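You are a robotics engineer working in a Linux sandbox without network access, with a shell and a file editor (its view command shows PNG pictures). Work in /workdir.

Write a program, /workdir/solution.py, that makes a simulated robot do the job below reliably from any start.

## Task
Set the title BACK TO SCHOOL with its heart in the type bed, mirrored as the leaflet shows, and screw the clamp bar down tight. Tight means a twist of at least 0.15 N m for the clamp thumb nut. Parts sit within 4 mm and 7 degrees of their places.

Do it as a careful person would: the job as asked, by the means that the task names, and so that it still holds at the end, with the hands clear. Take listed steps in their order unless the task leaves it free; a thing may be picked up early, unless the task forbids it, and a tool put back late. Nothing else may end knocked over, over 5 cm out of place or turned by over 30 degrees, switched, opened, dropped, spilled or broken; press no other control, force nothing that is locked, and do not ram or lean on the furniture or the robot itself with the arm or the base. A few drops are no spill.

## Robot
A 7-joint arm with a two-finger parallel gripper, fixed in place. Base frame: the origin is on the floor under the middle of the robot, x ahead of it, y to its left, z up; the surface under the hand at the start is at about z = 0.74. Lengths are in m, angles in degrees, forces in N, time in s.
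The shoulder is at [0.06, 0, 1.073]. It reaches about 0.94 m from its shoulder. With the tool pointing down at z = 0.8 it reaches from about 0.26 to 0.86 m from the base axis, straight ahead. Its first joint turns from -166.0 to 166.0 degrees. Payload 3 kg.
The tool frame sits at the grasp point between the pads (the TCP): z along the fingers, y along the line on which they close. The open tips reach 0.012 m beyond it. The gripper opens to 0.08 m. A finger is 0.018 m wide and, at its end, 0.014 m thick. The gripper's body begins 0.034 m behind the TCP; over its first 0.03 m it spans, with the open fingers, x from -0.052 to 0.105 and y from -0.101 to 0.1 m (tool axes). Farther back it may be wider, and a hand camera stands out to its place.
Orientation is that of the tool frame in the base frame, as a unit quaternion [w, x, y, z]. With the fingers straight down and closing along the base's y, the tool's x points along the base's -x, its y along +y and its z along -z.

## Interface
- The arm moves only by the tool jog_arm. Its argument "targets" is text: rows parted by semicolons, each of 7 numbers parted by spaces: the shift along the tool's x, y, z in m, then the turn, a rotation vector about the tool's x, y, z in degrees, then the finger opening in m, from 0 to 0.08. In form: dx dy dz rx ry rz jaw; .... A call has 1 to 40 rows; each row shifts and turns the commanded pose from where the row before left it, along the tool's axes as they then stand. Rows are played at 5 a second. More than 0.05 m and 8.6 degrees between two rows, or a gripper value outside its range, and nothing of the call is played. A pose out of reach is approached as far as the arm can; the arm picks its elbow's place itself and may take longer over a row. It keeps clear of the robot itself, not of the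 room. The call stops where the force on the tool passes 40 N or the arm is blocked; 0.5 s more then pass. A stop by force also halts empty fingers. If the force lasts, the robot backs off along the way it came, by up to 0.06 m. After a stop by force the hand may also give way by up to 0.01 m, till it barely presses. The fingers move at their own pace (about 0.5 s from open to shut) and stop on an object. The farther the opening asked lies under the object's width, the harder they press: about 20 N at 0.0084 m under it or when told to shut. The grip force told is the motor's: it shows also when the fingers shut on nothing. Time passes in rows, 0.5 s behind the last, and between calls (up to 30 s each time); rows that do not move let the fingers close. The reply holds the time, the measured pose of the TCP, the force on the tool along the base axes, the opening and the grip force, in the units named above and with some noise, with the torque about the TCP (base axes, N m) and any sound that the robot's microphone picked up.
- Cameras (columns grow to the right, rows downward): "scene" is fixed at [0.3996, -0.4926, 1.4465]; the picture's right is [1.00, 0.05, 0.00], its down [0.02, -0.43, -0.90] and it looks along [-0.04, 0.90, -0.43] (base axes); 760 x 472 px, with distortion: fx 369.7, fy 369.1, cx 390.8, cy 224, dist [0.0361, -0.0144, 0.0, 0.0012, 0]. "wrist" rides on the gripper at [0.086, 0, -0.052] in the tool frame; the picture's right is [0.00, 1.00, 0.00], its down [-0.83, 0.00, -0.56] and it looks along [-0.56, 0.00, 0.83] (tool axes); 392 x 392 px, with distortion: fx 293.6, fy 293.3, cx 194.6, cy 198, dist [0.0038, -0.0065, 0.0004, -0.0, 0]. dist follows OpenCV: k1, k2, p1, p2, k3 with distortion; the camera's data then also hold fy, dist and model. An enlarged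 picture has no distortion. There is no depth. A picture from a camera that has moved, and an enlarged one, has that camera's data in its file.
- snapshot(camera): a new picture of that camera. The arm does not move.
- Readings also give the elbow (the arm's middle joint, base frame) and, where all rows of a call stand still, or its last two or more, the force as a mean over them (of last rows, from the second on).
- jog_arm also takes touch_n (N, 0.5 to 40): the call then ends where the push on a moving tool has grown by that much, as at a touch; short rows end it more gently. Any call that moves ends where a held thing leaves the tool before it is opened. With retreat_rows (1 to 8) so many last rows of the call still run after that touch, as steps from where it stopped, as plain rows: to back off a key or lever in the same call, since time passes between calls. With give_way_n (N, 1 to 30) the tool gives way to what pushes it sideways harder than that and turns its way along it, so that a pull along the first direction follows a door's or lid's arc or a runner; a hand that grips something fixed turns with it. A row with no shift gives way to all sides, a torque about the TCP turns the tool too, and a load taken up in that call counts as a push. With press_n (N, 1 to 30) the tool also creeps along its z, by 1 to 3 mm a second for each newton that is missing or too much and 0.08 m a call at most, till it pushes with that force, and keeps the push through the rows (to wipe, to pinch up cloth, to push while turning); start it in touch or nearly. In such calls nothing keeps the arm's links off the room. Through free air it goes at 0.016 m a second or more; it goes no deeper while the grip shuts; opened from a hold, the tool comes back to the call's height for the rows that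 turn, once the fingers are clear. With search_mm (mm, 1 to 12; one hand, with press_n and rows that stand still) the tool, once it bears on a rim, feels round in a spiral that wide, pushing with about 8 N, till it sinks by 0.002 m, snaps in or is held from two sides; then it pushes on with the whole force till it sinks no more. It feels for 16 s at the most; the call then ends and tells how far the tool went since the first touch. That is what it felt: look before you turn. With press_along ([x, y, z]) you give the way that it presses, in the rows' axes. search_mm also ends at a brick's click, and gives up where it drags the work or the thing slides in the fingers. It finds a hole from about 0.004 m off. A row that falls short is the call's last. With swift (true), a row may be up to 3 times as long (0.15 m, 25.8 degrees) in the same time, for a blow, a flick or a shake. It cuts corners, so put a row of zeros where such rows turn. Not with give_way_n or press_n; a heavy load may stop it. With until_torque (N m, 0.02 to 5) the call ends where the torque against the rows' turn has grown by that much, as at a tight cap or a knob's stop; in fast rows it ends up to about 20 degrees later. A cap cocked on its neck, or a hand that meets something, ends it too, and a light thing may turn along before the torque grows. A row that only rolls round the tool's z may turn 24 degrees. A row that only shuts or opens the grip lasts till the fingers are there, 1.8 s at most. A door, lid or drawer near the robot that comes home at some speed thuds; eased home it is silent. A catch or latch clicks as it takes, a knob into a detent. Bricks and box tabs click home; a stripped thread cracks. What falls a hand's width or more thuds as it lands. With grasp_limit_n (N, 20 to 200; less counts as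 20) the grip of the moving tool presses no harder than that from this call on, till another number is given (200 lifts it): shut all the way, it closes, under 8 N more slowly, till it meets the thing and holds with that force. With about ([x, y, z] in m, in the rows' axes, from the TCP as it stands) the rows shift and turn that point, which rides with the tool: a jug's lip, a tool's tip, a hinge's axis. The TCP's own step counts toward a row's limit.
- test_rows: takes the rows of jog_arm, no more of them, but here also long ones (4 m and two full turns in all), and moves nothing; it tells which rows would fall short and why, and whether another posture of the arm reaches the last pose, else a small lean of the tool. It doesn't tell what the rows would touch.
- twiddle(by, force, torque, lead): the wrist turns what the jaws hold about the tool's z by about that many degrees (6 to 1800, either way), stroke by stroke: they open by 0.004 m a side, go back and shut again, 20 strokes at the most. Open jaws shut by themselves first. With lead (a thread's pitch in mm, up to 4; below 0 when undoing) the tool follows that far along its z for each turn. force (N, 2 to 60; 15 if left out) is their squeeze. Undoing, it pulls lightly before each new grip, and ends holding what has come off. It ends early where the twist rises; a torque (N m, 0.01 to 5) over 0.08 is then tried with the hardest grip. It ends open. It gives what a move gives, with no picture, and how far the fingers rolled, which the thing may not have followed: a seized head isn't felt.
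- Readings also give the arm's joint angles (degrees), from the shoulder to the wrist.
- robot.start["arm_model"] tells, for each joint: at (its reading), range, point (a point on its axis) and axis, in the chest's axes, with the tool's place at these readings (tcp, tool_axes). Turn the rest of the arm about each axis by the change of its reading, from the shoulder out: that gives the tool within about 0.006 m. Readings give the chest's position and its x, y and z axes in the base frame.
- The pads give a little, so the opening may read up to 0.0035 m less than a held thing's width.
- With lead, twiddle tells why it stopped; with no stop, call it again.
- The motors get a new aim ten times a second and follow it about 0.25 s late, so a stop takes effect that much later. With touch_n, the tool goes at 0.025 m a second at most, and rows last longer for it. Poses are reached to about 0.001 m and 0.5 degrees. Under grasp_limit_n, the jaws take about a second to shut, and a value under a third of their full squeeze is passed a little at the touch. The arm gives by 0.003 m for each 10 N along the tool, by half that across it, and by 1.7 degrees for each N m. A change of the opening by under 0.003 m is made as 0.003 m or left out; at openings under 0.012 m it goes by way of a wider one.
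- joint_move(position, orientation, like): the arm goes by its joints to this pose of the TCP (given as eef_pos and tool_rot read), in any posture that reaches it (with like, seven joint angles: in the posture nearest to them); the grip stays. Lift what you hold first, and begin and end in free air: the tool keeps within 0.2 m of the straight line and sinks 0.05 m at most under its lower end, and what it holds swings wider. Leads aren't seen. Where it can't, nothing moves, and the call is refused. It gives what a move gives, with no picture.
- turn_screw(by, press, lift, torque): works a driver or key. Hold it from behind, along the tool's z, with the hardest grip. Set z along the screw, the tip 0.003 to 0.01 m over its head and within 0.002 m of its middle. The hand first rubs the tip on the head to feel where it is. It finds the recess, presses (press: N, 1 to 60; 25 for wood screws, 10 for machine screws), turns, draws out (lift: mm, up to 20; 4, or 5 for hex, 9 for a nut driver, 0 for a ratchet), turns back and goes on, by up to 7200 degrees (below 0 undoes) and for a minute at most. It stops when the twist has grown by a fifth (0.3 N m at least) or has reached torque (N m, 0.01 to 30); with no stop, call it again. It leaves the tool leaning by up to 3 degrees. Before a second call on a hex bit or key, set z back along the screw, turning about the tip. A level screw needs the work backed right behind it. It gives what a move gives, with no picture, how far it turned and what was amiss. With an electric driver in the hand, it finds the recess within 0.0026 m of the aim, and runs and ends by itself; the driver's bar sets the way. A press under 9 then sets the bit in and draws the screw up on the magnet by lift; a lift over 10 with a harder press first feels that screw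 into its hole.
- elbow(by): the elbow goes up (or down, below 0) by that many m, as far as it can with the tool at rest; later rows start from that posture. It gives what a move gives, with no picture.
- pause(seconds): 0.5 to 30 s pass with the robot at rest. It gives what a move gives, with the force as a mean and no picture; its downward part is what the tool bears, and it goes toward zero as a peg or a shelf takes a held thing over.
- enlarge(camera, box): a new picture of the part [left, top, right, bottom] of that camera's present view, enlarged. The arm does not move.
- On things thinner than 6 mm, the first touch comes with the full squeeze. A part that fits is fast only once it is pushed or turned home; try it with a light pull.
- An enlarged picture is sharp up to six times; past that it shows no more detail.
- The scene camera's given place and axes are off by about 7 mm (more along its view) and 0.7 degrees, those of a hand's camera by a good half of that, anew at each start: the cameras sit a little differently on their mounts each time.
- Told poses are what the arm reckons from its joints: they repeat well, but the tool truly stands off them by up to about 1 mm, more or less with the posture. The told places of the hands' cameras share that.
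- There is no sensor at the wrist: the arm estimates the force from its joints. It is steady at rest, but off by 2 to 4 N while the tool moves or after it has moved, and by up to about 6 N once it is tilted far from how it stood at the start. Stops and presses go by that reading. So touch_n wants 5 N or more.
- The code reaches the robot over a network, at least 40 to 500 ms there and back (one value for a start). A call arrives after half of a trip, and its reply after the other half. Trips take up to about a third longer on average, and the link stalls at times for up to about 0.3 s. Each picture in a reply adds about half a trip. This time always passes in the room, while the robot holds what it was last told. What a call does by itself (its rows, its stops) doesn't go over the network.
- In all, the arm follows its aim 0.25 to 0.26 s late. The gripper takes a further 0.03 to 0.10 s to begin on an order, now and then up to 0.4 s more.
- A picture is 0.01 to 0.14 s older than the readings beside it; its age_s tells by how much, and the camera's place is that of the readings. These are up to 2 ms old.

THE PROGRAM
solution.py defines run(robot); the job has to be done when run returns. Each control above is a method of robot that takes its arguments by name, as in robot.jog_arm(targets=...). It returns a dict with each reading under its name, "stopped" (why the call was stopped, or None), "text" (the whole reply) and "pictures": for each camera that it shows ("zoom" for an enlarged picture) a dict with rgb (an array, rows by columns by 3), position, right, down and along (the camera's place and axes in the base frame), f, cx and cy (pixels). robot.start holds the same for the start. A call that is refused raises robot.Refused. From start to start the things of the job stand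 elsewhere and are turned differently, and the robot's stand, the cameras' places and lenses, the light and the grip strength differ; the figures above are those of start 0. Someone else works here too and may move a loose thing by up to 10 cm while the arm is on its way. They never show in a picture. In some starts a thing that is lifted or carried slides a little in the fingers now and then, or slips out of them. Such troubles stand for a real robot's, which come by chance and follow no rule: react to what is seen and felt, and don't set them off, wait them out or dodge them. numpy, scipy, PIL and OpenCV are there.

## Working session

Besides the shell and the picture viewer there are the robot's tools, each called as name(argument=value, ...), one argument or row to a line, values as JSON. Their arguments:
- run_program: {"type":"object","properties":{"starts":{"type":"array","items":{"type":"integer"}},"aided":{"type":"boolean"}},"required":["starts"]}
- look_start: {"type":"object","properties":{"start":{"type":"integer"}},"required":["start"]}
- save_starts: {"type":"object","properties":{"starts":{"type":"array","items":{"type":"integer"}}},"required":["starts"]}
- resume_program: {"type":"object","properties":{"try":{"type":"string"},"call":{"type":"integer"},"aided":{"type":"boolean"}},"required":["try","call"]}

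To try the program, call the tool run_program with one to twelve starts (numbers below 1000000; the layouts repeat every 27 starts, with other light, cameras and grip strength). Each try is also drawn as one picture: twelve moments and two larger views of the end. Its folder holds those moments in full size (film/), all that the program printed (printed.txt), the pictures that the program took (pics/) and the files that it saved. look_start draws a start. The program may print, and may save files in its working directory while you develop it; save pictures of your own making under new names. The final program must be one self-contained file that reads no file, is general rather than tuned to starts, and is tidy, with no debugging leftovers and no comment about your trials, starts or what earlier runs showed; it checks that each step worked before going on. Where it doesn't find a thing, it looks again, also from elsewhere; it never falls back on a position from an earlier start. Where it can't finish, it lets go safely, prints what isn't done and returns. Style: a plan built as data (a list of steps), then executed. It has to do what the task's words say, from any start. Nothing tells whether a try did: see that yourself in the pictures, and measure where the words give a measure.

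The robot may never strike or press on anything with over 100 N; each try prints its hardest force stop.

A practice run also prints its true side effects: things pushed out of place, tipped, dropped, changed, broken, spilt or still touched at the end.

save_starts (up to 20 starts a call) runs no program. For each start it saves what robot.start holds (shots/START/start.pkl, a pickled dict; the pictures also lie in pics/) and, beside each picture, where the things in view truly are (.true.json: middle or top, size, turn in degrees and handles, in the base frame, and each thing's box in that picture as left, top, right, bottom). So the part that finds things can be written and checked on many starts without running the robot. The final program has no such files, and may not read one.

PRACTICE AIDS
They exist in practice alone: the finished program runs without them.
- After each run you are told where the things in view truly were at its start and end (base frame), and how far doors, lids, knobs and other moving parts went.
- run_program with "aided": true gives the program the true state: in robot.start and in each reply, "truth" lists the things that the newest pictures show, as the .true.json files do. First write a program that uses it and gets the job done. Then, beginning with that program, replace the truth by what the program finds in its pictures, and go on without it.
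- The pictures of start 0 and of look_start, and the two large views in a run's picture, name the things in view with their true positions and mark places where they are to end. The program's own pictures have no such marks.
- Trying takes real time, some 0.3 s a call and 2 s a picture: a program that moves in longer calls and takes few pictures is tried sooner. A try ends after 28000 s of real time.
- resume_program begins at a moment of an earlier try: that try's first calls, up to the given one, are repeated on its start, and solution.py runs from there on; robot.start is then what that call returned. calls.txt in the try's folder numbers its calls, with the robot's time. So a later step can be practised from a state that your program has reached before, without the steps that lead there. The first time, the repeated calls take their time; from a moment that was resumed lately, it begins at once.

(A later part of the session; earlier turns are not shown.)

run_program(
  starts=[189,190,191,194,195,196,197,198,205,206,209,212],
  aided=true,
)

```text
start 189: the program ran to its end; ended at 1082 s after 613 calls; force stops 0; side effects: none; picture: runs/027_start189/film.png
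truly, at the start (base frame, m): steel type bed middle [0.53, 0.512, 0.761], turned 141.0 degrees; letter b type block middle [0.576, 0.704, 0.758], turned -39.0 degrees; letter a type block middle [0.687, 0.339, 0.758], turned 135.0 degrees; letter c type block middle [0.639, 0.552, 0.758], turned 180.0 degrees; letter k type block middle [0.301, 0.663, 0.758], turned 76.0 degrees; heart type block middle [0.49, 0.336, 0.752], turned -177.0 degrees; letter t type block middle [0.793, 0.359, 0.758], turned -100.0 degrees; letter o type block middle [0.168, 0.643, 0.752], turned -169.0 degrees; letter s type block middle [0.709, 0.415, 0.758], turned -25.0 degrees; letter c type block middle [0.397, 0.605, 0.758], turned -179.0 degrees; letter h type block middle [0.809, 0.273, 0.758], turned 29.0 degrees; letter o type block middle [0.25, 0.588, 0.752], turned -145.0 degrees; letter o type block middle [0.702, 0.097, 0.752], turned -143.0 degrees; letter l type block middle [0.583, 0.58, 0.758], turned -122.0 degrees; black clamp bar middle [0.678, 0.588, 0.752], turned 136.0 degrees; clamp thumb nut middle [0.542, 0.622, 0.751], turned 139.0 degrees
truly, at the end (base frame, m): steel type bed middle [0.53, 0.512, 0.761], turned 140.0 degrees; letter b type block middle [0.47, 0.533, 0.769], turned 141.0 degrees; letter a type block middle [0.485, 0.522, 0.769], turned 141.0 degrees; letter c type block middle [0.52, 0.547, 0.769], turned 140.0 degrees; letter k type block middle [0.513, 0.498, 0.769], turned 141.0 degrees; heart type block middle [0.529, 0.485, 0.769], turned 141.0 degrees; letter t type block middle [0.545, 0.472, 0.769], turned 141.0 degrees; letter o type block middle [0.549, 0.523, 0.769], turned 140.0 degrees; letter s type block middle [0.507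, 0.558, 0.769], turned 140.0 degrees; letter c type block middle [0.499, 0.509, 0.769], turned 141.0 degrees; letter h type block middle [0.534, 0.535, 0.769], turned 140.0 degrees; letter o type block middle [0.561, 0.459, 0.769], turned -39.0 degrees; letter o type block middle [0.564, 0.511, 0.769], turned -40.0 degrees; letter l type block middle [0.578, 0.499, 0.769], turned 140.0 degrees; black clamp bar middle [0.531, 0.512, 0.769], turned -40.0 degrees; clamp thumb nut middle [0.448, 0.579, 0.772], turned -84.0 degrees
The title is set and clamped.

start 190: the program ran to its end; ended at 1209 s after 594 calls; force stops 0; side effects: none; picture: runs/027_start190/film.png
truly, at the start (base frame, m): steel type bed middle [0.442, 0.513, 0.761], turned -45.0 degrees; letter b type block middle [0.414, 0.776, 0.758], turned 74.0 degrees; letter a type block middle [0.383, 0.363, 0.752], turned -63.0 degrees; letter c type block middle [0.484, 0.692, 0.758], turned -92.0 degrees; letter k type block middle [0.346, 0.649, 0.758], turned -111.0 degrees; heart type block middle [0.357, 0.291, 0.752], turned -61.0 degrees; letter t type block middle [0.674, 0.175, 0.749], turned 143.0 degrees; letter o type block middle [0.267, 0.714, 0.758], turned -166.0 degrees; letter s type block middle [0.63, 0.422, 0.758], turned -54.0 degrees; letter c type block middle [0.276, 0.462, 0.752], turned -166.0 degrees; letter h type block middle [0.767, 0.357, 0.758], turned -119.0 degrees; letter o type block middle [0.258, 0.602, 0.758], turned -32.0 degrees; letter o type block middle [0.653, 0.347, 0.758], turned 10.0 degrees; letter l type block middle [0.639, 0.573, 0.758], turned -3.0 degrees; black clamp bar middle [0.509, 0.58, 0.759], turned -45.0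 degrees; clamp thumb nut middle [0.538, 0.606, 0.751], turned -24.0 degrees
truly, at the end (base frame, m): steel type bed middle [0.442, 0.512, 0.761], turned -45.0 degrees; letter b type block middle [0.499, 0.485, 0.769], turned -45.0 degrees; letter a type block middle [0.486, 0.498, 0.769], turned -45.0 degrees; letter c type block middle [0.449, 0.476, 0.769], turned -45.0 degrees; letter k type block middle [0.46, 0.525, 0.769], turned -45.0 degrees; heart type block middle [0.445, 0.539, 0.769], turned -45.0 degrees; letter t type block middle [0.431, 0.554, 0.769], turned -45.0 degrees; letter o type block middle [0.408, 0.516, 0.769], turned -45.0 degrees; letter s type block middle [0.46, 0.464, 0.769], turned -45.0 degrees; letter c type block middle [0.473, 0.512, 0.769], turned -45.0 degrees; letter h type block middle [0.436, 0.489, 0.769], turned -45.0 degrees; letter o type block middle [0.417, 0.568, 0.769], turned -45.0 degrees; letter o type block middle [0.422, 0.503, 0.769], turned 135.0 degrees; letter l type block middle [0.394, 0.531, 0.769], turned -45.0 degrees; black clamp bar middle [0.442, 0.513, 0.769], turned 135.0 degrees; clamp thumb nut middle [0.517, 0.437, 0.772], turned 54.0 degrees
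The title is set and clamped.

start 191: the program ran to its end; ended at 1151 s after 575 calls; force stops 0; side effects: none; picture: runs/027_start191/film.png
truly, at the start (base frame, m): steel type bed middle [0.575, 0.05, 0.761], turned -90.0 degrees; letter b type block middle [0.74, -0.054, 0.758], turned 58.0 degrees; letter a type block middle [0.492, -0.155, 0.756], turned -120.0 degrees; letter c type block middle [0.719, -0.178, 0.758], turned -98.0 degrees; letter k type block middle [0.489, 0.133, 0.755], turned 113.0 degrees; heart type block middle [0.668, -0.303, 0.758], turned 163.0 degrees; letter t type block middle [0.511, -0.344, 0.755], turned -24.0 degrees; letter o type block middle [0.435, 0.386, 0.752], turned 164.0 degrees; letter s type block middle [0.652, -0.173, 0.758], turned -94.0 degrees; letter c type block middle [0.377, 0.228, 0.752], turned -48.0 degrees; letter h type block middle [0.67, -0.254, 0.758], turned -97.0 degrees; letter o type block middle [0.491, 0.179, 0.755], turned 138.0 degrees; letter o type block middle [0.624, -0.232, 0.758], turned 127.0 degrees; letter l type block middle [0.707, 0.27, 0.758], turned 117.0 degrees; black clamp bar middle [0.67, 0.05, 0.759], turned -90.0 degrees; clamp thumb nut middle [0.728, 0.143, 0.751], turned -115.0 degrees
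truly, at the end (base frame, m): steel type bed middle [0.575, 0.05, 0.761], turned -90.0 degrees; letter b type block middle [0.596, -0.01, 0.769], turned -90.0 degrees; letter a type block middle [0.596, 0.009, 0.769], turned -90.0 degrees; letter c type block middle [0.554, 0.02, 0.769], turned -90.0 degrees; letter k type block middle [0.596, 0.046, 0.769], turned -90.0 degrees; heart type block middle [0.596, 0.067, 0.769], turned -90.0 degrees; letter t type block middle [0.596, 0.087, 0.769], turned -90.0 degrees; letter o type block middle [0.554, 0.077, 0.769], turned 90.0 degrees; letter s type block middle [0.554, 0.003, 0.769], turned -90.0 degrees; letter c type block middle [0.596, 0.028, 0.769], turned -90.0 degrees; letter h type block middle [0.554, 0.038, 0.769], turned -90.0 degrees; letter o type block middle [0.596, 0.106, 0.769], turned -90.0 degrees; letter o type block middle [0.554, 0.058, 0.769], turned 90.0 degrees; letter l type block middle [0.554, 0.096, 0.769], turned -90.0 degrees; black clamp bar middle [0.575, 0.051, 0.769], turned 90.0 degrees; clamp thumb nut middle [0.575, 0.156, 0.772], turned -156.0 degrees
set O in the short pocket: the arm was stopped (stopped in row 6: the held thing left the tool; the commanded pose is now the measured one)
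The title is set and clamped.

start 194: the program ran to its end; ended at 1344 s after 683 calls; force stops 2, the hardest at 60 N; side effects: none; picture: runs/027_start194/film.png
truly, at the start (base frame, m): steel type bed middle [0.326, 0.404, 0.758], turned -135.0 degrees; letter b type block middle [0.402, 0.771, 0.758], turned -12.0 degrees; letter a type block middle [0.434, 0.355, 0.758], turned -157.0 degrees; letter c type block middle [0.503, 0.44, 0.758], turned 137.0 degrees; letter k type block middle [0.202, 0.611, 0.758], turned -50.0 degrees; heart type block middle [0.533, 0.285, 0.758], turned -150.0 degrees; letter t type block middle [0.72, 0.208, 0.749], turned 121.0 degrees; letter o type block middle [0.332, 0.559, 0.758], turned 175.0 degrees; letter s type block middle [0.554, 0.544, 0.758], turned 150.0 degrees; letter c type block middle [0.224, 0.484, 0.752], turned 82.0 degrees; letter h type block middle [0.504, 0.12, 0.752], turned 28.0 degrees; letter o type block middle [0.123, 0.631, 0.754], turned 155.0 degrees; letter o type block middle [0.658, 0.162, 0.756], turned -105.0 degrees; letter l type block middle [0.366, 0.735, 0.758], turned 98.0 degrees; black clamp bar middle [0.482, 0.537, 0.759], turned -45.0 degrees; clamp thumb nut middle [0.476, 0.613, 0.751], turned -62.0 degrees
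truly, at the end (base frame, m): steel type bed middle [0.323, 0.406, 0.758], turned -134.0 degrees; letter b type block middle [0.297, 0.348, 0.764], turned -134.0 degrees; letter a type block middle [0.309, 0.362, 0.765], turned -134.0 degrees; letter c type block middle [0.287, 0.399, 0.765], turned -134.0 degrees; letter k type block middle [0.336, 0.389, 0.766], turned -134.0 degrees; heart type block middle [0.35, 0.403, 0.766], turned -134.0 degrees; letter t type block middle [0.364, 0.417, 0.767], turned -134.0 degrees; letter o type block middle [0.378, 0.431, 0.767], turned -134.0 degrees; letter s type block middle [0.275, 0.387, 0.765], turned -134.0 degrees; letter c type block middle [0.323, 0.375, 0.765], turned -134.0 degrees; letter h type block middle [0.3, 0.412, 0.765], turned -134.0 degrees; letter o type block middle [0.314, 0.426, 0.766], turned -134.0 degrees; letter o type block middle [0.327, 0.44, 0.767], turned 46.0 degrees; letter l type block middle [0.341, 0.453, 0.767], turned -134.0 degrees; black clamp bar middle [0.323, 0.406, 0.767], turned 46.0 degrees; clamp thumb nut middle [0.397, 0.482, 0.773], turned -98.0 degrees
set T in the long pocket: the arm was stopped (stopped in row 2: the force on the tool passed its limit at 55 N (the readings are from after the stop); the commanded pose is now the measured one)
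set T in the long pocket: the arm was stopped (stopped in row 2: the force on the tool passed its limit at 60 N (the readings are from after the stop); the commanded pose is now the measured one)
lay the clamp bar on: the arm was stopped (stopped in row 3: the force on the tool changed by as much as was asked; the commanded pose now lies on the row's line, as far along as the tool got)
lay the clamp bar on: the arm was stopped (stopped in row 3: the force on the tool changed by as much as was asked; the commanded pose now lies on the row's line, as far along as the tool got)
The title is set and clamped.

start 195: the program ran to its end; ended at 758 s after 514 calls; force stops 0; side effects: none; picture: runs/027_start195/film.png
truly, at the start (base frame, m): steel type bed middle [0.513, -0.086, 0.759], turned 20.0 degrees; letter b type block middle [0.621, 0.086, 0.758], turned -64.0 degrees; letter a type block middle [0.397, -0.381, 0.752], turned 105.0 degrees; letter c type block middle [0.765, -0.032, 0.758], turned 117.0 degrees; letter k type block middle [0.505, 0.25, 0.758], turned -25.0 degrees; heart type block middle [0.505, -0.362, 0.758], turned 97.0 degrees; letter t type block middle [0.628, -0.424, 0.758], turned -177.0 degrees; letter o type block middle [0.573, 0.081, 0.758], turned -127.0 degrees; letter s type block middle [0.707, 0.046, 0.758], turned -74.0 degrees; letter c type block middle [0.524, 0.066, 0.758], turned 121.0 degrees; letter h type block middle [0.606, -0.266, 0.758], turned -69.0 degrees; letter o type block middle [0.552, 0.216, 0.758], turned 149.0 degrees; letter o type block middle [0.676, -0.348, 0.758], turned -11.0 degrees; letter l type block middle [0.742, -0.11, 0.758], turned 138.0 degrees; black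 clamp bar middle [0.67, -0.05, 0.759], turned -90.0 degrees; clamp thumb nut middle [0.706, 0.158, 0.751], turned 8.0 degrees
truly, at the end (base frame, m): steel type bed middle [0.513, -0.086, 0.759], turned 20.0 degrees; letter b type block middle [0.561, -0.045, 0.768], turned 20.0 degrees; letter a type block middle [0.544, -0.051, 0.768], turned 20.0 degrees; letter c type block middle [0.549, -0.095, 0.768], turned 20.0 degrees; letter k type block middle [0.509, -0.064, 0.767], turned 20.0 degrees; heart type block middle [0.489, -0.071, 0.766], turned 20.0 degrees; letter t type block middle [0.471, -0.078, 0.766], turned 20.0 degrees; letter o type block middle [0.451, -0.086, 0.766], turned -158.0 degrees; letter s type block middle [0.564, -0.089, 0.768], turned 20.0 degrees; letter c type block middle [0.526, -0.058, 0.767], turned 20.0 degrees; letter h type block middle [0.531, -0.101, 0.767], turned 20.0 degrees; letter o type block middle [0.513, -0.108, 0.767], turned -160.0 degrees; letter o type block middle [0.495, -0.114, 0.767], turned 20.0 degrees; letter l type block middle [0.477, -0.121, 0.766], turned 20.0 degrees; black clamp bar middle [0.729, -0.048, 0.752], turned -91.0 degrees; clamp thumb nut middle [0.706, 0.158, 0.751], turned 8.0 degrees
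lay the clamp bar on: the arm was stopped (stopped in row 6: the held thing left the tool; the commanded pose is now the measured one)
lay the clamp bar on: the fingers did not shut on the bar
lay the clamp bar on: the fingers did not shut on the bar
lay the clamp bar on: the fingers did not shut on the bar
lay the clamp bar on: the fingers did not shut on the bar
lay the clamp bar on: the fingers did not shut on the bar
Not done: lay the clamp bar on; seat the clamp bar; start the right nut; tighten the right nut; start the left nut; tighten the left nut; inspect the work

start 196: the program ran to its end; ended at 1184 s after 614 calls; force stops 0; side effects: none; picture: runs/027_start196/film.png
truly, at the start (base frame, m): steel type bed middle [0.477, 0.477, 0.761], turned -45.0 degrees; letter b type block middle [0.554, 0.602, 0.758], turned -176.0 degrees; letter a type block middle [0.684, 0.217, 0.758], turned -50.0 degrees; letter c type block middle [0.65, 0.534, 0.758], turned 58.0 degrees; letter k type block middle [0.329, 0.595, 0.758], turned -7.0 degrees; heart type block middle [0.718, 0.278, 0.758], turned -12.0 degrees; letter t type block middle [0.556, 0.304, 0.758], turned -48.0 degrees; letter o type block middle [0.24, 0.584, 0.754], turned -103.0 degrees; letter s type block middle [0.677, 0.565, 0.758], turned 97.0 degrees; letter c type block middle [0.209, 0.646, 0.758], turned -1.0 degrees; letter h type block middle [0.801, 0.225, 0.75], turned 159.0 degrees; letter o type block middle [0.229, 0.459, 0.752], turned 159.0 degrees; letter o type block middle [0.752, 0.329, 0.758], turned -31.0 degrees; letter l type block middle [0.533, 0.709, 0.758], turned 146.0 degrees; black clamp bar middle [0.544, 0.544, 0.759],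 turned -45.0 degrees; clamp thumb nut middle [0.436, 0.709, 0.751], turned 73.0 degrees
truly, at the end (base frame, m): steel type bed middle [0.476, 0.476, 0.761], turned -45.0 degrees; letter b type block middle [0.534, 0.449, 0.769], turned -45.0 degrees; letter a type block middle [0.521, 0.462, 0.769], turned -45.0 degrees; letter c type block middle [0.507, 0.475, 0.769], turned -45.0 degrees; letter k type block middle [0.494, 0.488, 0.769], turned -45.0 degrees; heart type block middle [0.479, 0.503, 0.769], turned -45.0 degrees; letter t type block middle [0.465, 0.517, 0.769], turned -45.0 degrees; letter o type block middle [0.456, 0.466, 0.769], turned 135.0 degrees; letter s type block middle [0.495, 0.428, 0.769], turned -45.0 degrees; letter c type block middle [0.483, 0.439, 0.769], turned -45.0 degrees; letter h type block middle [0.47, 0.452, 0.769], turned -45.0 degrees; letter o type block middle [0.451, 0.531, 0.769], turned 136.0 degrees; letter o type block middle [0.442, 0.48, 0.769], turned -44.0 degrees; letter l type block middle [0.429, 0.493, 0.769], turned -44.0 degrees; black clamp bar middle [0.476, 0.475, 0.769], turned 136.0 degrees; clamp thumb nut middle [0.4, 0.55, 0.772], turned 15.0 degrees
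The title is set and clamped.

start 197: the program ran to its end; ended at 1115 s after 576 calls; force stops 0; side effects: none; picture: runs/027_start197/film.png
truly, at the start (base frame, m): steel type bed middle [0.513, 0.442, 0.761], turned -45.0 degrees; letter b type block middle [0.387, 0.631, 0.758], turned -45.0 degrees; letter a type block middle [0.827, 0.272, 0.758], turned 110.0 degrees; letter c type block middle [0.539, 0.624, 0.758], turned 7.0 degrees; letter k type block middle [0.359, 0.67, 0.758], turned -125.0 degrees; heart type block middle [0.616, 0.293, 0.758], turned -63.0 degrees; letter t type block middle [0.81, 0.223, 0.758], turned 64.0 degrees; letter o type block middle [0.269, 0.585, 0.758], turned 134.0 degrees; letter s type block middle [0.732, 0.442, 0.758], turned -110.0 degrees; letter c type block middle [0.231, 0.383, 0.752], turned 166.0 degrees; letter h type block middle [0.578, 0.151, 0.752], turned 103.0 degrees; letter o type block middle [0.359, 0.407, 0.752], turned -50.0 degrees; letter o type block middle [0.757, 0.168, 0.758], turned -46.0 degrees; letter l type block middle [0.665, 0.513, 0.758], turned 113.0 degrees; black clamp bar middle [0.58, 0.509, 0.759], turned -45.0 degrees; clamp thumb nut middle [0.684, 0.561, 0.751], turned 25.0 degrees
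truly, at the end (base frame, m): steel type bed middle [0.512, 0.44, 0.761], turned -45.0 degrees; letter b type block middle [0.569, 0.413, 0.769], turned -45.0 degrees; letter a type block middle [0.556, 0.426, 0.769], turned -45.0 degrees; letter c type block middle [0.543, 0.44, 0.769], turned -45.0 degrees; letter k type block middle [0.53, 0.453, 0.769], turned -45.0 degrees; heart type block middle [0.515, 0.467, 0.769], turned -45.0 degrees; letter t type block middle [0.501, 0.482, 0.769], turned -45.0 degrees; letter o type block middle [0.492, 0.431, 0.769], turned -45.0 degrees; letter s type block middle [0.53, 0.392, 0.769], turned -45.0 degrees; letter c type block middle [0.518, 0.404, 0.769], turned -45.0 degrees; letter h type block middle [0.506, 0.418, 0.769], turned -45.0 degrees; letter o type block middle [0.488, 0.495, 0.769], turned -45.0 degrees; letter o type block middle [0.478, 0.445, 0.769], turned -46.0 degrees; letter l type block middle [0.464, 0.459, 0.769], turned -47.0 degrees; black clamp bar middle [0.512, 0.44, 0.769], turned -45.0 degrees; clamp thumb nut middle [0.438, 0.516, 0.772], turned -3.0 degrees
start the left nut: the fingers met something on their way in
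The title is set and clamped.

start 198: the program ran to its end; ended at 1198 s after 590 calls; force stops 0; side effects: none; picture: runs/027_start198/film.png
truly, at the start (base frame, m): steel type bed middle [0.558, 0.418, 0.761], turned -35.0 degrees; letter b type block middle [0.588, 0.576, 0.758], turned -150.0 degrees; letter a type block middle [0.434, 0.285, 0.752], turned -152.0 degrees; letter c type block middle [0.795, 0.404, 0.758], turned 20.0 degrees; letter k type block middle [0.366, 0.544, 0.758], turned 26.0 degrees; heart type block middle [0.743, 0.342, 0.758], turned 148.0 degrees; letter t type block middle [0.723, 0.156, 0.758], turned 97.0 degrees; letter o type block middle [0.238, 0.501, 0.752], turned -169.0 degrees; letter s type block middle [0.624, 0.502, 0.758], turned -14.0 degrees; letter c type block middle [0.339, 0.378, 0.752], turned -172.0 degrees; letter h type block middle [0.791, 0.187, 0.758], turned 168.0 degrees; letter o type block middle [0.319, 0.631, 0.758], turned 69.0 degrees; letter o type block middle [0.588, 0.122, 0.752], turned 104.0 degrees; letter l type block middle [0.553, 0.665, 0.758], turned -142.0 degrees; black clamp bar middle [0.673, 0.549, 0.752], turned -44.0 degrees; clamp thumb nut middle [0.511, 0.607, 0.751], turned 0.0 degrees
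truly, at the end (base frame, m): steel type bed middle [0.558, 0.417, 0.761], turned -35.0 degrees; letter b type block middle [0.619, 0.4, 0.769], turned -35.0 degrees; letter a type block middle [0.604, 0.411, 0.769], turned -35.0 degrees; letter c type block middle [0.571, 0.382, 0.769], turned -35.0 degrees; letter k type block middle [0.573, 0.432, 0.769], turned -35.0 degrees; heart type block middle [0.556, 0.444, 0.769], turned -35.0 degrees; letter t type block middle [0.54, 0.455, 0.769], turned -35.0 degrees; letter o type block middle [0.524, 0.415, 0.769], turned 145.0 degrees; letter s type block middle [0.585, 0.373, 0.769], turned -35.0 degrees; letter c type block middle [0.588, 0.422, 0.769], turned -35.0 degrees; letter h type block middle [0.556, 0.393, 0.769], turned -35.0 degrees; letter o type block middle [0.54, 0.404, 0.769], turned -35.0 degrees; letter o type block middle [0.523, 0.467, 0.769], turned 146.0 degrees; letter l type block middle [0.509, 0.426, 0.769], turned -35.0 degrees; black clamp bar middle [0.557, 0.417, 0.769], turned -34.0 degrees; clamp thumb nut middle [0.471, 0.477, 0.772], turned -53.0 degrees
The title is set and clamped.

start 205: the program ran to its end; ended at 1107 s after 608 calls; force stops 0; side effects: none; picture: runs/027_start205/film.png
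truly, at the start (base frame, m): steel type bed middle [0.443, 0.344, 0.759], turned -99.0 degrees; letter b type block middle [0.397, 0.651, 0.758], turned 170.0 degrees; letter a type block middle [0.682, 0.199, 0.758], turned -116.0 degrees; letter c type block middle [0.757, 0.409, 0.758], turned 20.0 degrees; letter k type block middle [0.368, 0.554, 0.758], turned 119.0 degrees; heart type block middle [0.741, 0.137, 0.758], turned -150.0 degrees; letter t type block middle [0.597, 0.191, 0.758], turned -19.0 degrees; letter o type block middle [0.335, 0.628, 0.758], turned 18.0 degrees; letter s type block middle [0.715, 0.459, 0.758], turned -64.0 degrees; letter c type block middle [0.394, 0.503, 0.758], turned -59.0 degrees; letter h type block middle [0.703, 0.272, 0.758], turned 98.0 degrees; letter o type block middle [0.199, 0.59, 0.758], turned -16.0 degrees; letter o type block middle [0.784, 0.213, 0.758], turned -152.0 degrees; letter l type block middle [0.48, 0.691, 0.758], turned -25.0 degrees; black clamp bar middle [0.544, 0.474, 0.759], turned -45.0 degrees; clamp thumb nut middle [0.504, 0.636, 0.751], turned -120.0 degrees
truly, at the end (base frame, m): steel type bed middle [0.443, 0.344, 0.759], turned -99.0 degrees; letter b type block middle [0.455, 0.281, 0.766], turned -99.0 degrees; letter a type block middle [0.457, 0.3, 0.766], turned -99.0 degrees; letter c type block middle [0.418, 0.317, 0.766], turned -99.0 degrees; letter k type block middle [0.463, 0.337, 0.767], turned -99.0 degrees; heart type block middle [0.466, 0.357, 0.768], turned -99.0 degrees; letter t type block middle [0.469, 0.378, 0.768], turned -99.0 degrees; letter o type block middle [0.472, 0.397, 0.768], turned 81.0 degrees; letter s type block middle [0.415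, 0.3, 0.765], turned -99.0 degrees; letter c type block middle [0.46, 0.319, 0.767], turned -99.0 degrees; letter h type block middle [0.42, 0.335, 0.766], turned -99.0 degrees; letter o type block middle [0.423, 0.355, 0.767], turned -99.0 degrees; letter o type block middle [0.426, 0.373, 0.767], turned -99.0 degrees; letter l type block middle [0.429, 0.391, 0.767], turned -98.0 degrees; black clamp bar middle [0.442, 0.343, 0.768], turned -99.0 degrees; clamp thumb nut middle [0.459, 0.448, 0.773], turned -177.0 degrees
The title is set and clamped.

start 206: the program ran to its end; ended at 1102 s after 577 calls; force stops 0; side effects: none; picture: runs/027_start206/film.png
truly, at the start (base frame, m): steel type bed middle [0.575, -0.05, 0.761], turned -90.0 degrees; letter b type block middle [0.689, 0.118, 0.758], turned -25.0 degrees; letter a type block middle [0.641, -0.456, 0.75], turned -79.0 degrees; letter c type block middle [0.653, -0.242, 0.758], turned -173.0 degrees; letter k type block middle [0.596, 0.228, 0.758], turned -105.0 degrees; heart type block middle [0.506, -0.268, 0.758], turned -84.0 degrees; letter t type block middle [0.483, -0.402, 0.754], turned 30.0 degrees; letter o type block middle [0.51, 0.267, 0.758], turned -29.0 degrees; letter s type block middle [0.775, -0.197, 0.758], turned 104.0 degrees; letter c type block middle [0.62, 0.187, 0.758], turned 121.0 degrees; letter h type block middle [0.56, -0.212, 0.758], turned 82.0 degrees; letter o type block middle [0.457, 0.082, 0.752], turned -60.0 degrees; letter o type block middle [0.434, -0.153, 0.752], turned -4.0 degrees; letter l type block middle [0.63, 0.142, 0.758], turned 67.0 degrees; black clamp bar middle [0.689, -0.084, 0.756], turned 104.0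 degrees; clamp thumb nut middle [0.774, 0.036, 0.751], turned 144.0 degrees
truly, at the end (base frame, m): steel type bed middle [0.574, -0.05, 0.761], turned -90.0 degrees; letter b type block middle [0.595, -0.11, 0.769], turned -90.0 degrees; letter a type block middle [0.595, -0.092, 0.769], turned -90.0 degrees; letter c type block middle [0.595, -0.073, 0.769], turned -90.0 degrees; letter k type block middle [0.595, -0.054, 0.769], turned -90.0 degrees; heart type block middle [0.595, -0.034, 0.769], turned -90.0 degrees; letter t type block middle [0.595, -0.014, 0.769], turned -90.0 degrees; letter o type block middle [0.553, -0.023, 0.769], turned -90.0 degrees; letter s type block middle [0.553, -0.097, 0.769], turned -90.0 degrees; letter c type block middle [0.553, -0.081, 0.769], turned -90.0 degrees; letter h type block middle [0.553, -0.062, 0.769], turned -90.0 degrees; letter o type block middle [0.553, -0.043, 0.769], turned -90.0 degrees; letter o type block middle [0.596, 0.007, 0.769], turned -90.0 degrees; letter l type block middle [0.553, -0.005, 0.769], turned -91.0 degrees; black clamp bar middle [0.574, -0.05, 0.769], turned -90.0 degrees; clamp thumb nut middle [0.574, 0.056, 0.772], turned -172.0 degrees
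The title is set and clamped.

start 209: the program ran to its end; ended at 1156 s after 612 calls; force stops 0; side effects: none; picture: runs/027_start209/film.png
truly, at the start (base frame, m): steel type bed middle [0.442, 0.442, 0.761], turned -45.0 degrees; letter b type block middle [0.537, 0.602, 0.758], turned -163.0 degrees; letter a type block middle [0.378, 0.291, 0.752], turned 78.0 degrees; letter c type block middle [0.66, 0.341, 0.758], turned 128.0 degrees; letter k type block middle [0.21, 0.583, 0.758], turned -174.0 degrees; heart type block middle [0.483, 0.089, 0.752], turned 159.0 degrees; letter t type block middle [0.661, 0.106, 0.755], turned -147.0 degrees; letter o type block middle [0.26, 0.374, 0.752], turned -79.0 degrees; letter s type block middle [0.732, 0.411, 0.758], turned -121.0 degrees; letter c type block middle [0.332, 0.424, 0.749], turned 87.0 degrees; letter h type block middle [0.747, 0.231, 0.758], turned 152.0 degrees; letter o type block middle [0.289, 0.586, 0.758], turned 47.0 degrees; letter o type block middle [0.496, 0.234, 0.752], turned -103.0 degrees; letter l type block middle [0.612, 0.565, 0.758], turned 133.0 degrees; black clamp bar middle [0.509, 0.509, 0.759], turned -45.0 degrees; clamp thumb nut middle [0.447, 0.731, 0.751], turned -125.0 degrees
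truly, at the end (base frame, m): steel type bed middle [0.442, 0.441, 0.761], turned -45.0 degrees; letter b type block middle [0.499, 0.414, 0.769], turned -45.0 degrees; letter a type block middle [0.486, 0.427, 0.769], turned -45.0 degrees; letter c type block middle [0.473, 0.441, 0.769], turned -45.0 degrees; letter k type block middle [0.46, 0.454, 0.769], turned -45.0 degrees; heart type block middle [0.445, 0.468, 0.769], turned -45.0 degrees; letter t type block middle [0.431, 0.482, 0.769], turned -45.0 degrees; letter o type block middle [0.416, 0.497, 0.769], turned 135.0 degrees; letter s type block middle [0.461, 0.393, 0.769], turned -45.0 degrees; letter c type block middle [0.449, 0.405, 0.769], turned -45.0 degrees; letter h type block middle [0.436, 0.418, 0.769], turned -45.0 degrees; letter o type block middle [0.422, 0.432, 0.769], turned -45.0 degrees; letter o type block middle [0.408, 0.446, 0.769], turned 135.0 degrees; letter l type block middle [0.395, 0.459, 0.769], turned -46.0 degrees; black clamp bar middle [0.441, 0.442, 0.769], turned 135.0 degrees; clamp thumb nut middle [0.366, 0.516, 0.772], turned -72.0 degrees
set H in the short pocket: the arm was stopped (stopped in row 9: the held thing left the tool; the commanded pose is now the measured one)
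start the left nut: the arm was stopped (stopped in row 6: the held thing left the tool; the commanded pose is now the measured one)
The title is set and clamped.

start 212: the program ran to its end; ended at 1331 s after 588 calls; force stops 0; side effects: none; picture: runs/027_start212/film.png
truly, at the start (base frame, m): steel type bed middle [0.575, -0.15, 0.761], turned -90.0 degrees; letter b type block middle [0.694, -0.006, 0.758], turned -78.0 degrees; letter a type block middle [0.512, -0.313, 0.758], turned -124.0 degrees; letter c type block middle [0.764, -0.168, 0.758], turned -22.0 degrees; letter k type block middle [0.465, -0.08, 0.752], turned 111.0 degrees; heart type block middle [0.558, -0.541, 0.755], turned -131.0 degrees; letter t type block middle [0.629, -0.434, 0.758], turned -176.0 degrees; letter o type block middle [0.612, 0.113, 0.758], turned -94.0 degrees; letter s type block middle [0.785, -0.231, 0.758], turned 136.0 degrees; letter c type block middle [0.503, -0.009, 0.758], turned -17.0 degrees; letter h type block middle [0.495, -0.168, 0.757], turned -104.0 degrees; letter o type block middle [0.501, 0.137, 0.758], turned 175.0 degrees; letter o type block middle [0.495, -0.227, 0.756], turned 140.0 degrees; letter l type block middle [0.668, 0.079, 0.758], turned 60.0 degrees; black clamp bar middle [0.753, 0.015, 0.752], turned 95.0 degrees; clamp thumb nut middle [0.651, -0.022, 0.751], turned -15.0 degrees
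truly, at the end (base frame, m): steel type bed middle [0.574, -0.15, 0.761], turned -89.0 degrees; letter b type block middle [0.596, -0.209, 0.769], turned -89.0 degrees; letter a type block middle [0.596, -0.191, 0.769], turned -89.0 degrees; letter c type block middle [0.554, -0.181, 0.769], turned -89.0 degrees; letter k type block middle [0.596, -0.153, 0.769], turned -89.0 degrees; heart type block middle [0.595, -0.133, 0.769], turned -89.0 degrees; letter t type block middle [0.595, -0.113, 0.769], turned -89.0 degrees; letter o type block middle [0.554, -0.142, 0.769], turned 91.0 degrees; letter s type block middle [0.554, -0.197, 0.769], turned -89.0 degrees; letter c type block middle [0.596, -0.172, 0.769], turned -89.0 degrees; letter h type block middle [0.554, -0.162, 0.769], turned -89.0 degrees; letter o type block middle [0.553, -0.123, 0.769], turned 91.0 degrees; letter o type block middle [0.595, -0.094, 0.769], turned -89.0 degrees; letter l type block middle [0.553, -0.104, 0.769], turned -90.0 degrees; black clamp bar middle [0.574, -0.15, 0.769], turned 91.0 degrees; clamp thumb nut middle [0.572, -0.044, 0.772], turned -74.0 degrees
set K in the long pocket: the fingers did not shut on the K
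The title is set and clamped.
```

```bash
cd /workdir && cat dev/n.sh; cat dev/g.py; cat dev/hook.py; bash dev/n.sh runs/027_start195 18 26 | cut -c1-220
```

```text
#!/bin/bash
# n.sh RUN from to
awk -v a=$2 -v b=$3 '{n=substr($1,2)+0} n>=a && n<=b' runs/$1/notes.txt | sed -e 's/stopped in row \([0-9]*\): the force on the tool changed.*got/touch r\1/' | cut -c1-170
"""g.py RUN cols size calls... -> v/a.png"""
exec(open('dev/lib.py').read())
run=sys.argv[1]; ims=[]
for n in map(int,sys.argv[4:]):
    im=cv2.resize((255*(cv2.imread(picfile(run,n)+'.png')/255.)**.75).astype('u1'),(int(sys.argv[3]),)*2,interpolation=cv2.INTER_CUBIC); cv2.putText(im,str(n),(4,16),0,.55,(0,255,255),1); ims.append(im)
cv2.imwrite('v/a.png',grid(ims,int(sys.argv[2])))


# ---- development hooks
import pickle, time, os
np.set_printoptions(precision=2, suppress=True, linewidth=200)
_D = {"n": 0, "log": open("notes.txt", "w"), "rec": open("rec.pkl", "wb"), "t0": time.time(), "clock": 0}
def md(T): return to_twist(T) * [1e3, 1e3, 1e3, 57.296, 57.296, 57.296]
def _f(a):
    if isinstance(a, Thing): return "%s@%s yaw %.1f tilt %.1f m %.2f%s" % (a.shape.name, (a.middle * 1000).round(1), heading(a.pose[:3, 0]), angle_between(a.pose[:3, 2], Z), a.match, "" if a.legible else " unread")
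    if isinstance(a, (float, np.floating)): return "%.4g" % a
    return str(a)
def note(*a): print("#%d" % _D["n"], *map(_f, a), file=_D["log"], flush=True)
_print = print
def print(*a, **k):
    _print(*a, **k)
    if not k: note("PRINT", *a)
class _R:
    def __init__(s, r): s._r = r; s.start = r.start; s.Refused = r.Refused
    def __getattr__(s, k):
        def call(**kw):
            _D["n"] += 1
            r = getattr(s._r, k)(**kw)
            _D["clock"] = r.get("clock", _D["clock"])
            pickle.dump((_D["n"], k, kw, {a: b for a, b in r.items() if a not in ("pictures",)}), _D["rec"]); _D["rec"].flush()
            if r.get("stopped") and k != "test_rows": note("stopped:", str(r["stopped"])[:150])
            if "would fall short" in r: note("short:", str(r["would fall short"])[:110])
            return r
        return call
def dev_robot(r):
    global RESUME
    RESUME = min(RESUMES, key=lambda s: norm(pickle.loads(s[1])["aim"][:3, 3] - r.start["eef_pos"]), default=None)
    return _R(r)
def _pack(job):
    names = {id(s): k for k, s in dict(BLOCKS, bed=BED, bar=BAR, nut=NUT, chip=REST, lump=LUMP).items()}
    b = job.bench
    return dict(corr=job.arm.correction, cast=job.arm.cast, bias=job.arm.bias, aim=job.arm.aim, mat=b and b.mat, things=b and [(names[id(t.shape)], t.pose, t.match, t.legible, t.placed) for t in b.things],
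                set={k: b.things.index(t) for k, t in job.set.items() if t in b.things}, call=_D["n"])
def _unpack(job, s):
    shapes = dict(BLOCKS, bed=BED, bar=BAR, nut=NUT, chip=REST, lump=LUMP)
    job.arm.correction, job.arm.cast, job.arm.bias, job.arm.aim = s["corr"], s["cast"], s["bias"], s["aim"]
    job.bench = Bench(s["mat"]); job.bench.things = [Thing(shapes[t[0]], *t[1:]) for t in s["things"]]
    job.set = {k: job.bench.things[i] for k, i in s["set"].items()}; _D["n"] = s["call"] + 1
_S = {}
def dev_step(job, number, step):
    if RESUME:
        if number < RESUME[0]: return True
        if number == RESUME[0]: _unpack(job, pickle.loads(RESUME[1]))
    if number in SKIP: return True
    _S[number] = _pack(job); pickle.dump(_S, open("states.pkl", "wb"))
    note("=====", number, step and step.title, "robot %ds real %ds" % (_D["clock"], time.time() - _D["t0"]))awk: fatal: cannot open file `runs/runs/027_start195/notes.txt' for reading: No such file or directory
```

```bash
cd /workdir && cat src/55_bench.py
```

```text
# --------------------------------------------------------------------------------------
# What stands where on the bench, and where the hand has room
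# --------------------------------------------------------------------------------------


@dataclass
class Grasp:
    tool: np.ndarray
    part: np.ndarray
    pinch: Pinch
    opening: float
    ready: bool  # whether the part can be put in its place from this grasp


def within_reach(tool, spare=0):
    return (stretch(tool) < LONGEST_STRETCH - 0.01 * spare and abs(wrist_roll(tool)) < 155 - 15 * spare
            and norm((tool[:3, 3] - SHOULDER)[:2]) > NEAREST - 0.05)


def set_down_lean(up):
    """How to lean the tool so that a held part's up (in the tool's axes) stands as upright as it can."""
    pitch = np.clip(np.degrees(np.arctan2(up[0], -up[2])), *PITCH_RANGE)
    roll = np.clip(np.degrees(np.arcsin(np.clip(up[1], -1, 1))), -8, 8)
    return turn(X, -roll) @ turn(Y, pitch)


def leaning_grips(thing):
    """Tool rotations in which the pads can take a thing as it lies, each with a cost."""
    for twin, pinch, (roll, skew) in itertools.product(thing.shape.twins, thing.shape.pinches, thing.shape.misfits):
        part = thing.pose @ twin
        for closing in np.outer((1, -1), part[:3, :3] @ pinch.axis):
            slope = 90 - angle_between(closing, Z)
            level = pointing_down(heading(closing) - 90 + skew) @ turn(X, roll - slope)
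            if abs(level[2, 1]) > 0.4:
                continue
            for pitch in range(PITCH_RANGE[0], PITCH_RANGE[1] + 1, 5):
                rotation = level @ turn(Y, pitch)
                up = part[:3, 2] @ rotation
                left = angle_between(set_down_lean(up) @ up, -Z)
                cost = abs(pitch) / 40 + abs(roll) / 6 + abs(skew) / 8 + abs(pinch.centre[0]) / 0.02
                yield cost + max(0, left - 10) / 5, part, pinch, rotation


def deepest_grip(part, pinch, rotation, floor):
    """The tool pose of this rotation whose pads cover most of both faces, or None if they cover too little."""
    centre = apply(part, pinch.centre)
    x, z = MM * np.arange(-14, 14.1, 1.0), MM * np.arange(-22, 4.1, 0.5)

    def covered(points, margin):
        local = (apply(part, points) - centre) @ rotation
        across = np.abs(local[:, 0] - x[:, None]) < (9 + margin) * MM
        along = np.abs(local[:, 2] - z[:, None] - 2.5 * MM) < (8.5 + margin) * MM
        return across.astype(float) @ along.T

    area = np.minimum(*(covered(face, -0.5) for face in pinch.faces)) * (covered(pinch.keep_off, 2.5) == 0)
    tips = np.vstack([box_corners(*box) for box in finger_boxes(pinch.width + 0.008)])
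    heights = centre[2] + x[:, None] * rotation[2, 0] + z * rotation[2, 2] + (tips @ rotation[2]).min() - floor
    score = np.minimum(area, 190) * (heights > 0) + 8 * np.minimum(heights / MM, 3) - 0.5 * np.abs(x / MM)[:, None]
    i, k = np.unravel_index(score.argmax(), score.shape)
    if area[i, k] < 30 or heights[i, k] <= 0:
        return None
    return pose_of(centre + rotation @ [x[i], 0, z[k]], rotation)


class Bench:
    def __init__(self, mat):
        self.mat = mat
        self.things = []

    def loose(self, shape):
        return [thing for thing in self.things if thing.shape is shape and not thing.placed]

    @property
    def bed(self):
        return next(iter(self.loose(BED)), None)

    def move_bed(self, pose):
        change = pose @ inv(self.bed.pose)
        for thing in self.things:
            if thing.placed or thing.shape is BED:
                thing.pose = change @ thing.pose
        self.things = [thing for thing in self.things
                       if thing.placed or not any(other.placed for other in self.standing_with(thing))]

    def bed_load(self, pose):
        """The boxes of what has been put in the bed, were the bed to stand at this pose."""
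        return [box for thing in self.things if thing.placed
                for box in thing.shape.at(pose @ inv(self.bed.pose) @ thing.pose, 1.5 * MM)]

    def standing_with(self, thing):
        """The other small things that are thought to stand in the same spot."""
        return [other for other in self.things if other is not thing and norm(other.middle - thing.middle) < 0.013
                and not {thing.shape, other.shape} & {BED, BAR}]

    def forget(self, *gone):
        self.things = [thing for thing in self.things if thing not in gone]

    def fixtures(self):
        return [(self.mat @ pose_of(origin, turn(X, lean)), np.array(low), np.array(high))
                for origin, lean, low, high in KEEP_OUT.values()]

    def mat_rim(self):
        return [(self.mat, ends[0] - 4 * MM, ends[1] + 4 * MM) for ends, _, _ in box_edges(*MAT.boxes[0])]

    def boxes(self, but=(), margin=0.0):
        return [box for thing in self.things if thing not in but for box in thing.shape.at(thing.pose, margin)]

    def floor(self, point):
        """The point of the table, the mat or the bed that lies under a point."""
        height = TABLE
        for pose, low, high in MAT.at(self.mat) + (self.bed.boxes[:1] if self.bed else []):
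            x, y, _ = apply(inv(pose), point)
            if low[0] < x < high[0] and low[1] < y < high[1]:
                height = apply(pose, [x, y, high[2]])[2]
        return np.array([point[0], point[1], height])

    def ground(self, thing, eye, within=0.0):
        """Slides a thing along the line of sight on to the floor, if it seems to be under it or this near over it."""
        thing.pose = levelled(thing.pose, 1.2 if thing.shape is BAR else 7)
        over = thing.corners[:, 2].min() - min(self.floor(corner)[2] for corner in thing.corners)
        if over < within:
            ray = thing.middle - eye
            thing.pose = shifted(thing.pose, -ray * over / ray[2])
        return thing

    def laid_flat(self, shape, pose):
        """The pose in which a flat thing comes to lie there: on the mat, on the table or across the mat's edge."""
        level = pose_of([*pose[:2, 3], TABLE], turn(Z, heading(pose[:3, 0])))
        rim, _ = along_lines([ends for ends, a, b in box_edges(*shape.boxes[0]) if (a + b)[2] < 0], MM)
        on_mat = box_distance(apply(inv(self.mat) @ level, rim)[:, :2], *MAT.boxes[0, :, :2]) == 0
        slope_x, slope_y, rise = linprog(Z, -(rim + Z), -MAT_TOP * MM * on_mat, bounds=(None, None)).x
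        return level @ pose_of(rise * Z, swing(Z, np.array([-slope_x, -slope_y, 1])))

    def in_work_area(self, point):
        return box_distance(apply(inv(self.mat), point)[:2], *WORK_AREA) == 0

    def room(self, tool, opening, but=()):
        """By how much the fingers and the hand clear everything, beyond the hand's safety margin."""
        sunk = shifted(self.mat, -1.5 * MM * Z)
        ground = MAT.at(sunk) + [(sunk, np.array([-1, -1, -0.1]), np.array([1, 1, 0]))]
        fingers, hand = [(tool, *box) for box in finger_boxes(opening)], HAND.at(tool, 3.5 * MM)
        gaps = box_gaps(fingers + hand, ground + self.fixtures() + self.boxes(but))
        gaps[:, :len(ground)] *= 100
        return gaps.min()

    def grasps(self, thing, ready_grips, tool_now):
        """Ways to take a thing, best first: those that let it go straight to its place, then leaning ones."""
        def has_failed(rotation):
            return any(norm(rotation - snag) < 0.4 for snag in thing.snags)

        def effort(rotation):
            roll = abs(wrist_roll(pose_of(thing.middle, rotation)) - wrist_roll(tool_now))
            failures_in_line = sum(abs(rotation[:, 1] @ snag[:, 1]) > 0.6 for snag in thing.snags)
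            return roll / 300 + 1.5 * failures_in_line + 10 * has_failed(rotation)

        def with_room(tool, part, pinch, ready):
            if tool is not None and within_reach(tool):
                width = 2 * np.abs(apply(inv(tool) @ part, pinch.faces)[..., 1]).max()
                for gap in (6 * MM, 3.5 * MM, 1.8 * MM):
                    opening = width + 2 * gap
                    hand = [(tool, *box) for box in finger_boxes(opening)] + HAND.at(tool)
                    if (box_gaps(hand, thing.shape.at(part)).min() > 0.5 * MM
                            and self.room(tool, opening, [thing]) > gap / 3):
                        return [Grasp(tool, part, pinch, opening, ready)]
            return []

        straight = [(cost + effort((thing.pose @ twin @ grip)[:3, :3]), thing.pose @ twin, grip)
                    for twin in thing.shape.twins for cost, grip in ready_grips]
        for _, part, grip in sorted(straight, key=lambda option: option[0]):
            if not has_failed((part @ grip)[:3, :3]):
                yield from with_room(part @ grip, part, thing.shape.pinches[0], True)
        floor = max(thing.corners[:, 2].min(), self.floor(thing.middle)[2])
        leaning = [(cost + effort(rotation), part, pinch, rotation)
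                   for cost, part, pinch, rotation in leaning_grips(thing)
                   if stretch(pose_of(apply(part, pinch.centre), rotation)) < LONGEST_STRETCH + 0.012]
        for _, part, pinch, rotation in sorted(leaning, key=lambda option: option[0]):
            yield from with_room(deepest_grip(part, pinch, rotation, floor), part, pinch, False)

    def rakes(self, thing, opening):
        """Tool poses with the fingertips behind a thing, each with the one in which they have drawn it nearer."""
        def gaps(shift):
            return box_gaps(thing.shape.at(shifted(thing.pose, shift)), others).min(0)

        ground, fingers = self.floor(thing.middle), Fingers(opening)
        others = self.boxes([thing]) + self.fixtures() + (MAT.at(self.mat) if ground[2] == TABLE else [])
        outward = bearing(thing.middle)
        outward += np.clip(wrap(heading(thing.pose[:3, 1]) - outward, 90), -15, 15)
        kept = np.minimum(gaps(0 * X) - MM, 5 * MM)
        for aside, swivel in sorted(itertools.product(range(-45, 46, 15), (0, 20, -20)), key=norm):
            way, pull = turn(Z, outward + aside) @ X, 0.0
            while pull < 0.07 and (gaps(-(pull + 5 * MM) * way) > kept).all():
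                pull += 5 * MM
            for pitch, beyond in itertools.product(range(20, PITCH_RANGE[1] + 1, 5), np.arange(0, 0.05, 0.002)):
                rotation = pointing_down(outward + aside + 180, pitch) @ turn(Z, swivel)
                tool = fingers.resting(rotation, ground + beyond * way + 3 * MM * Z)
                end = shifted(tool, -(pull + 8 * MM) * way)
                if (pull and within_reach(tool) and self.room(tool, opening) > 4 * MM
                        and all(self.room(between(tool, end, k / 4), opening, [thing]) > 0 for k in range(1, 5))):
                    yield tool, end

    def resting_places(self, thing, grip, opening, tool_now, next_grips):
        """Tool poses that stand a held thing on a free, level spot, handy for one of the next grips; nearest first."""
        def level(part, spot):
            around = [corner + 0.02 * unit(corner - spot) for corner in apply(part, thing.shape.corners)]
            return all(abs(self.floor(point)[2] - spot[2]) < 3 * MM for point in around)

        def handy(part):
            tools = [levelled(part, 45) @ twin @ next_grip for twin in thing.shape.twins for next_grip in next_grips]
            return part[2, 2] < 0.7 or not tools or any(
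                within_reach(tool, spare=1) and self.room(tool, 0.04, [thing]) > 2 * MM for tool in tools)

        lean, yaw = set_down_lean(grip[2, :3]), lean_and_yaw(tool_now)[1]
        others, fingertips = self.fixtures() + self.boxes([thing]), Fingers(opening).corners
        spots = [self.floor(apply(self.mat, [x, y, 0]))
                 for x in np.arange(-0.36, 0.37, 0.02) for y in np.arange(-0.33, 0.1, 0.02)]
        spots = [spot for spot in spots if 0.45 < norm((spot - SHOULDER)[:2]) < 0.75]
        options = sorted(itertools.product(spots, range(-150, 181, 30)),
                         key=lambda option: norm((option[0] - tool_now[:3, 3])[:2]) + abs(option[1]) / 700)
        for margin, (spot, swivel) in itertools.product((0.035, 0.02, 0.008), options):
            part = thing.shape.resting(pointing_down(yaw + swivel) @ lean @ grip[:3, :3].T, spot)
            tool = shifted(part @ grip, max(0.0, spot[2] - apply(part @ grip, fingertips)[:, 2].min()) * Z)
            if (within_reach(tool) and box_gaps(thing.shape.at(part), others).min() > margin and level(part, spot)
                    and self.room(tool, opening, [thing]) > 0 and handy(part)):
                yield tool
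```

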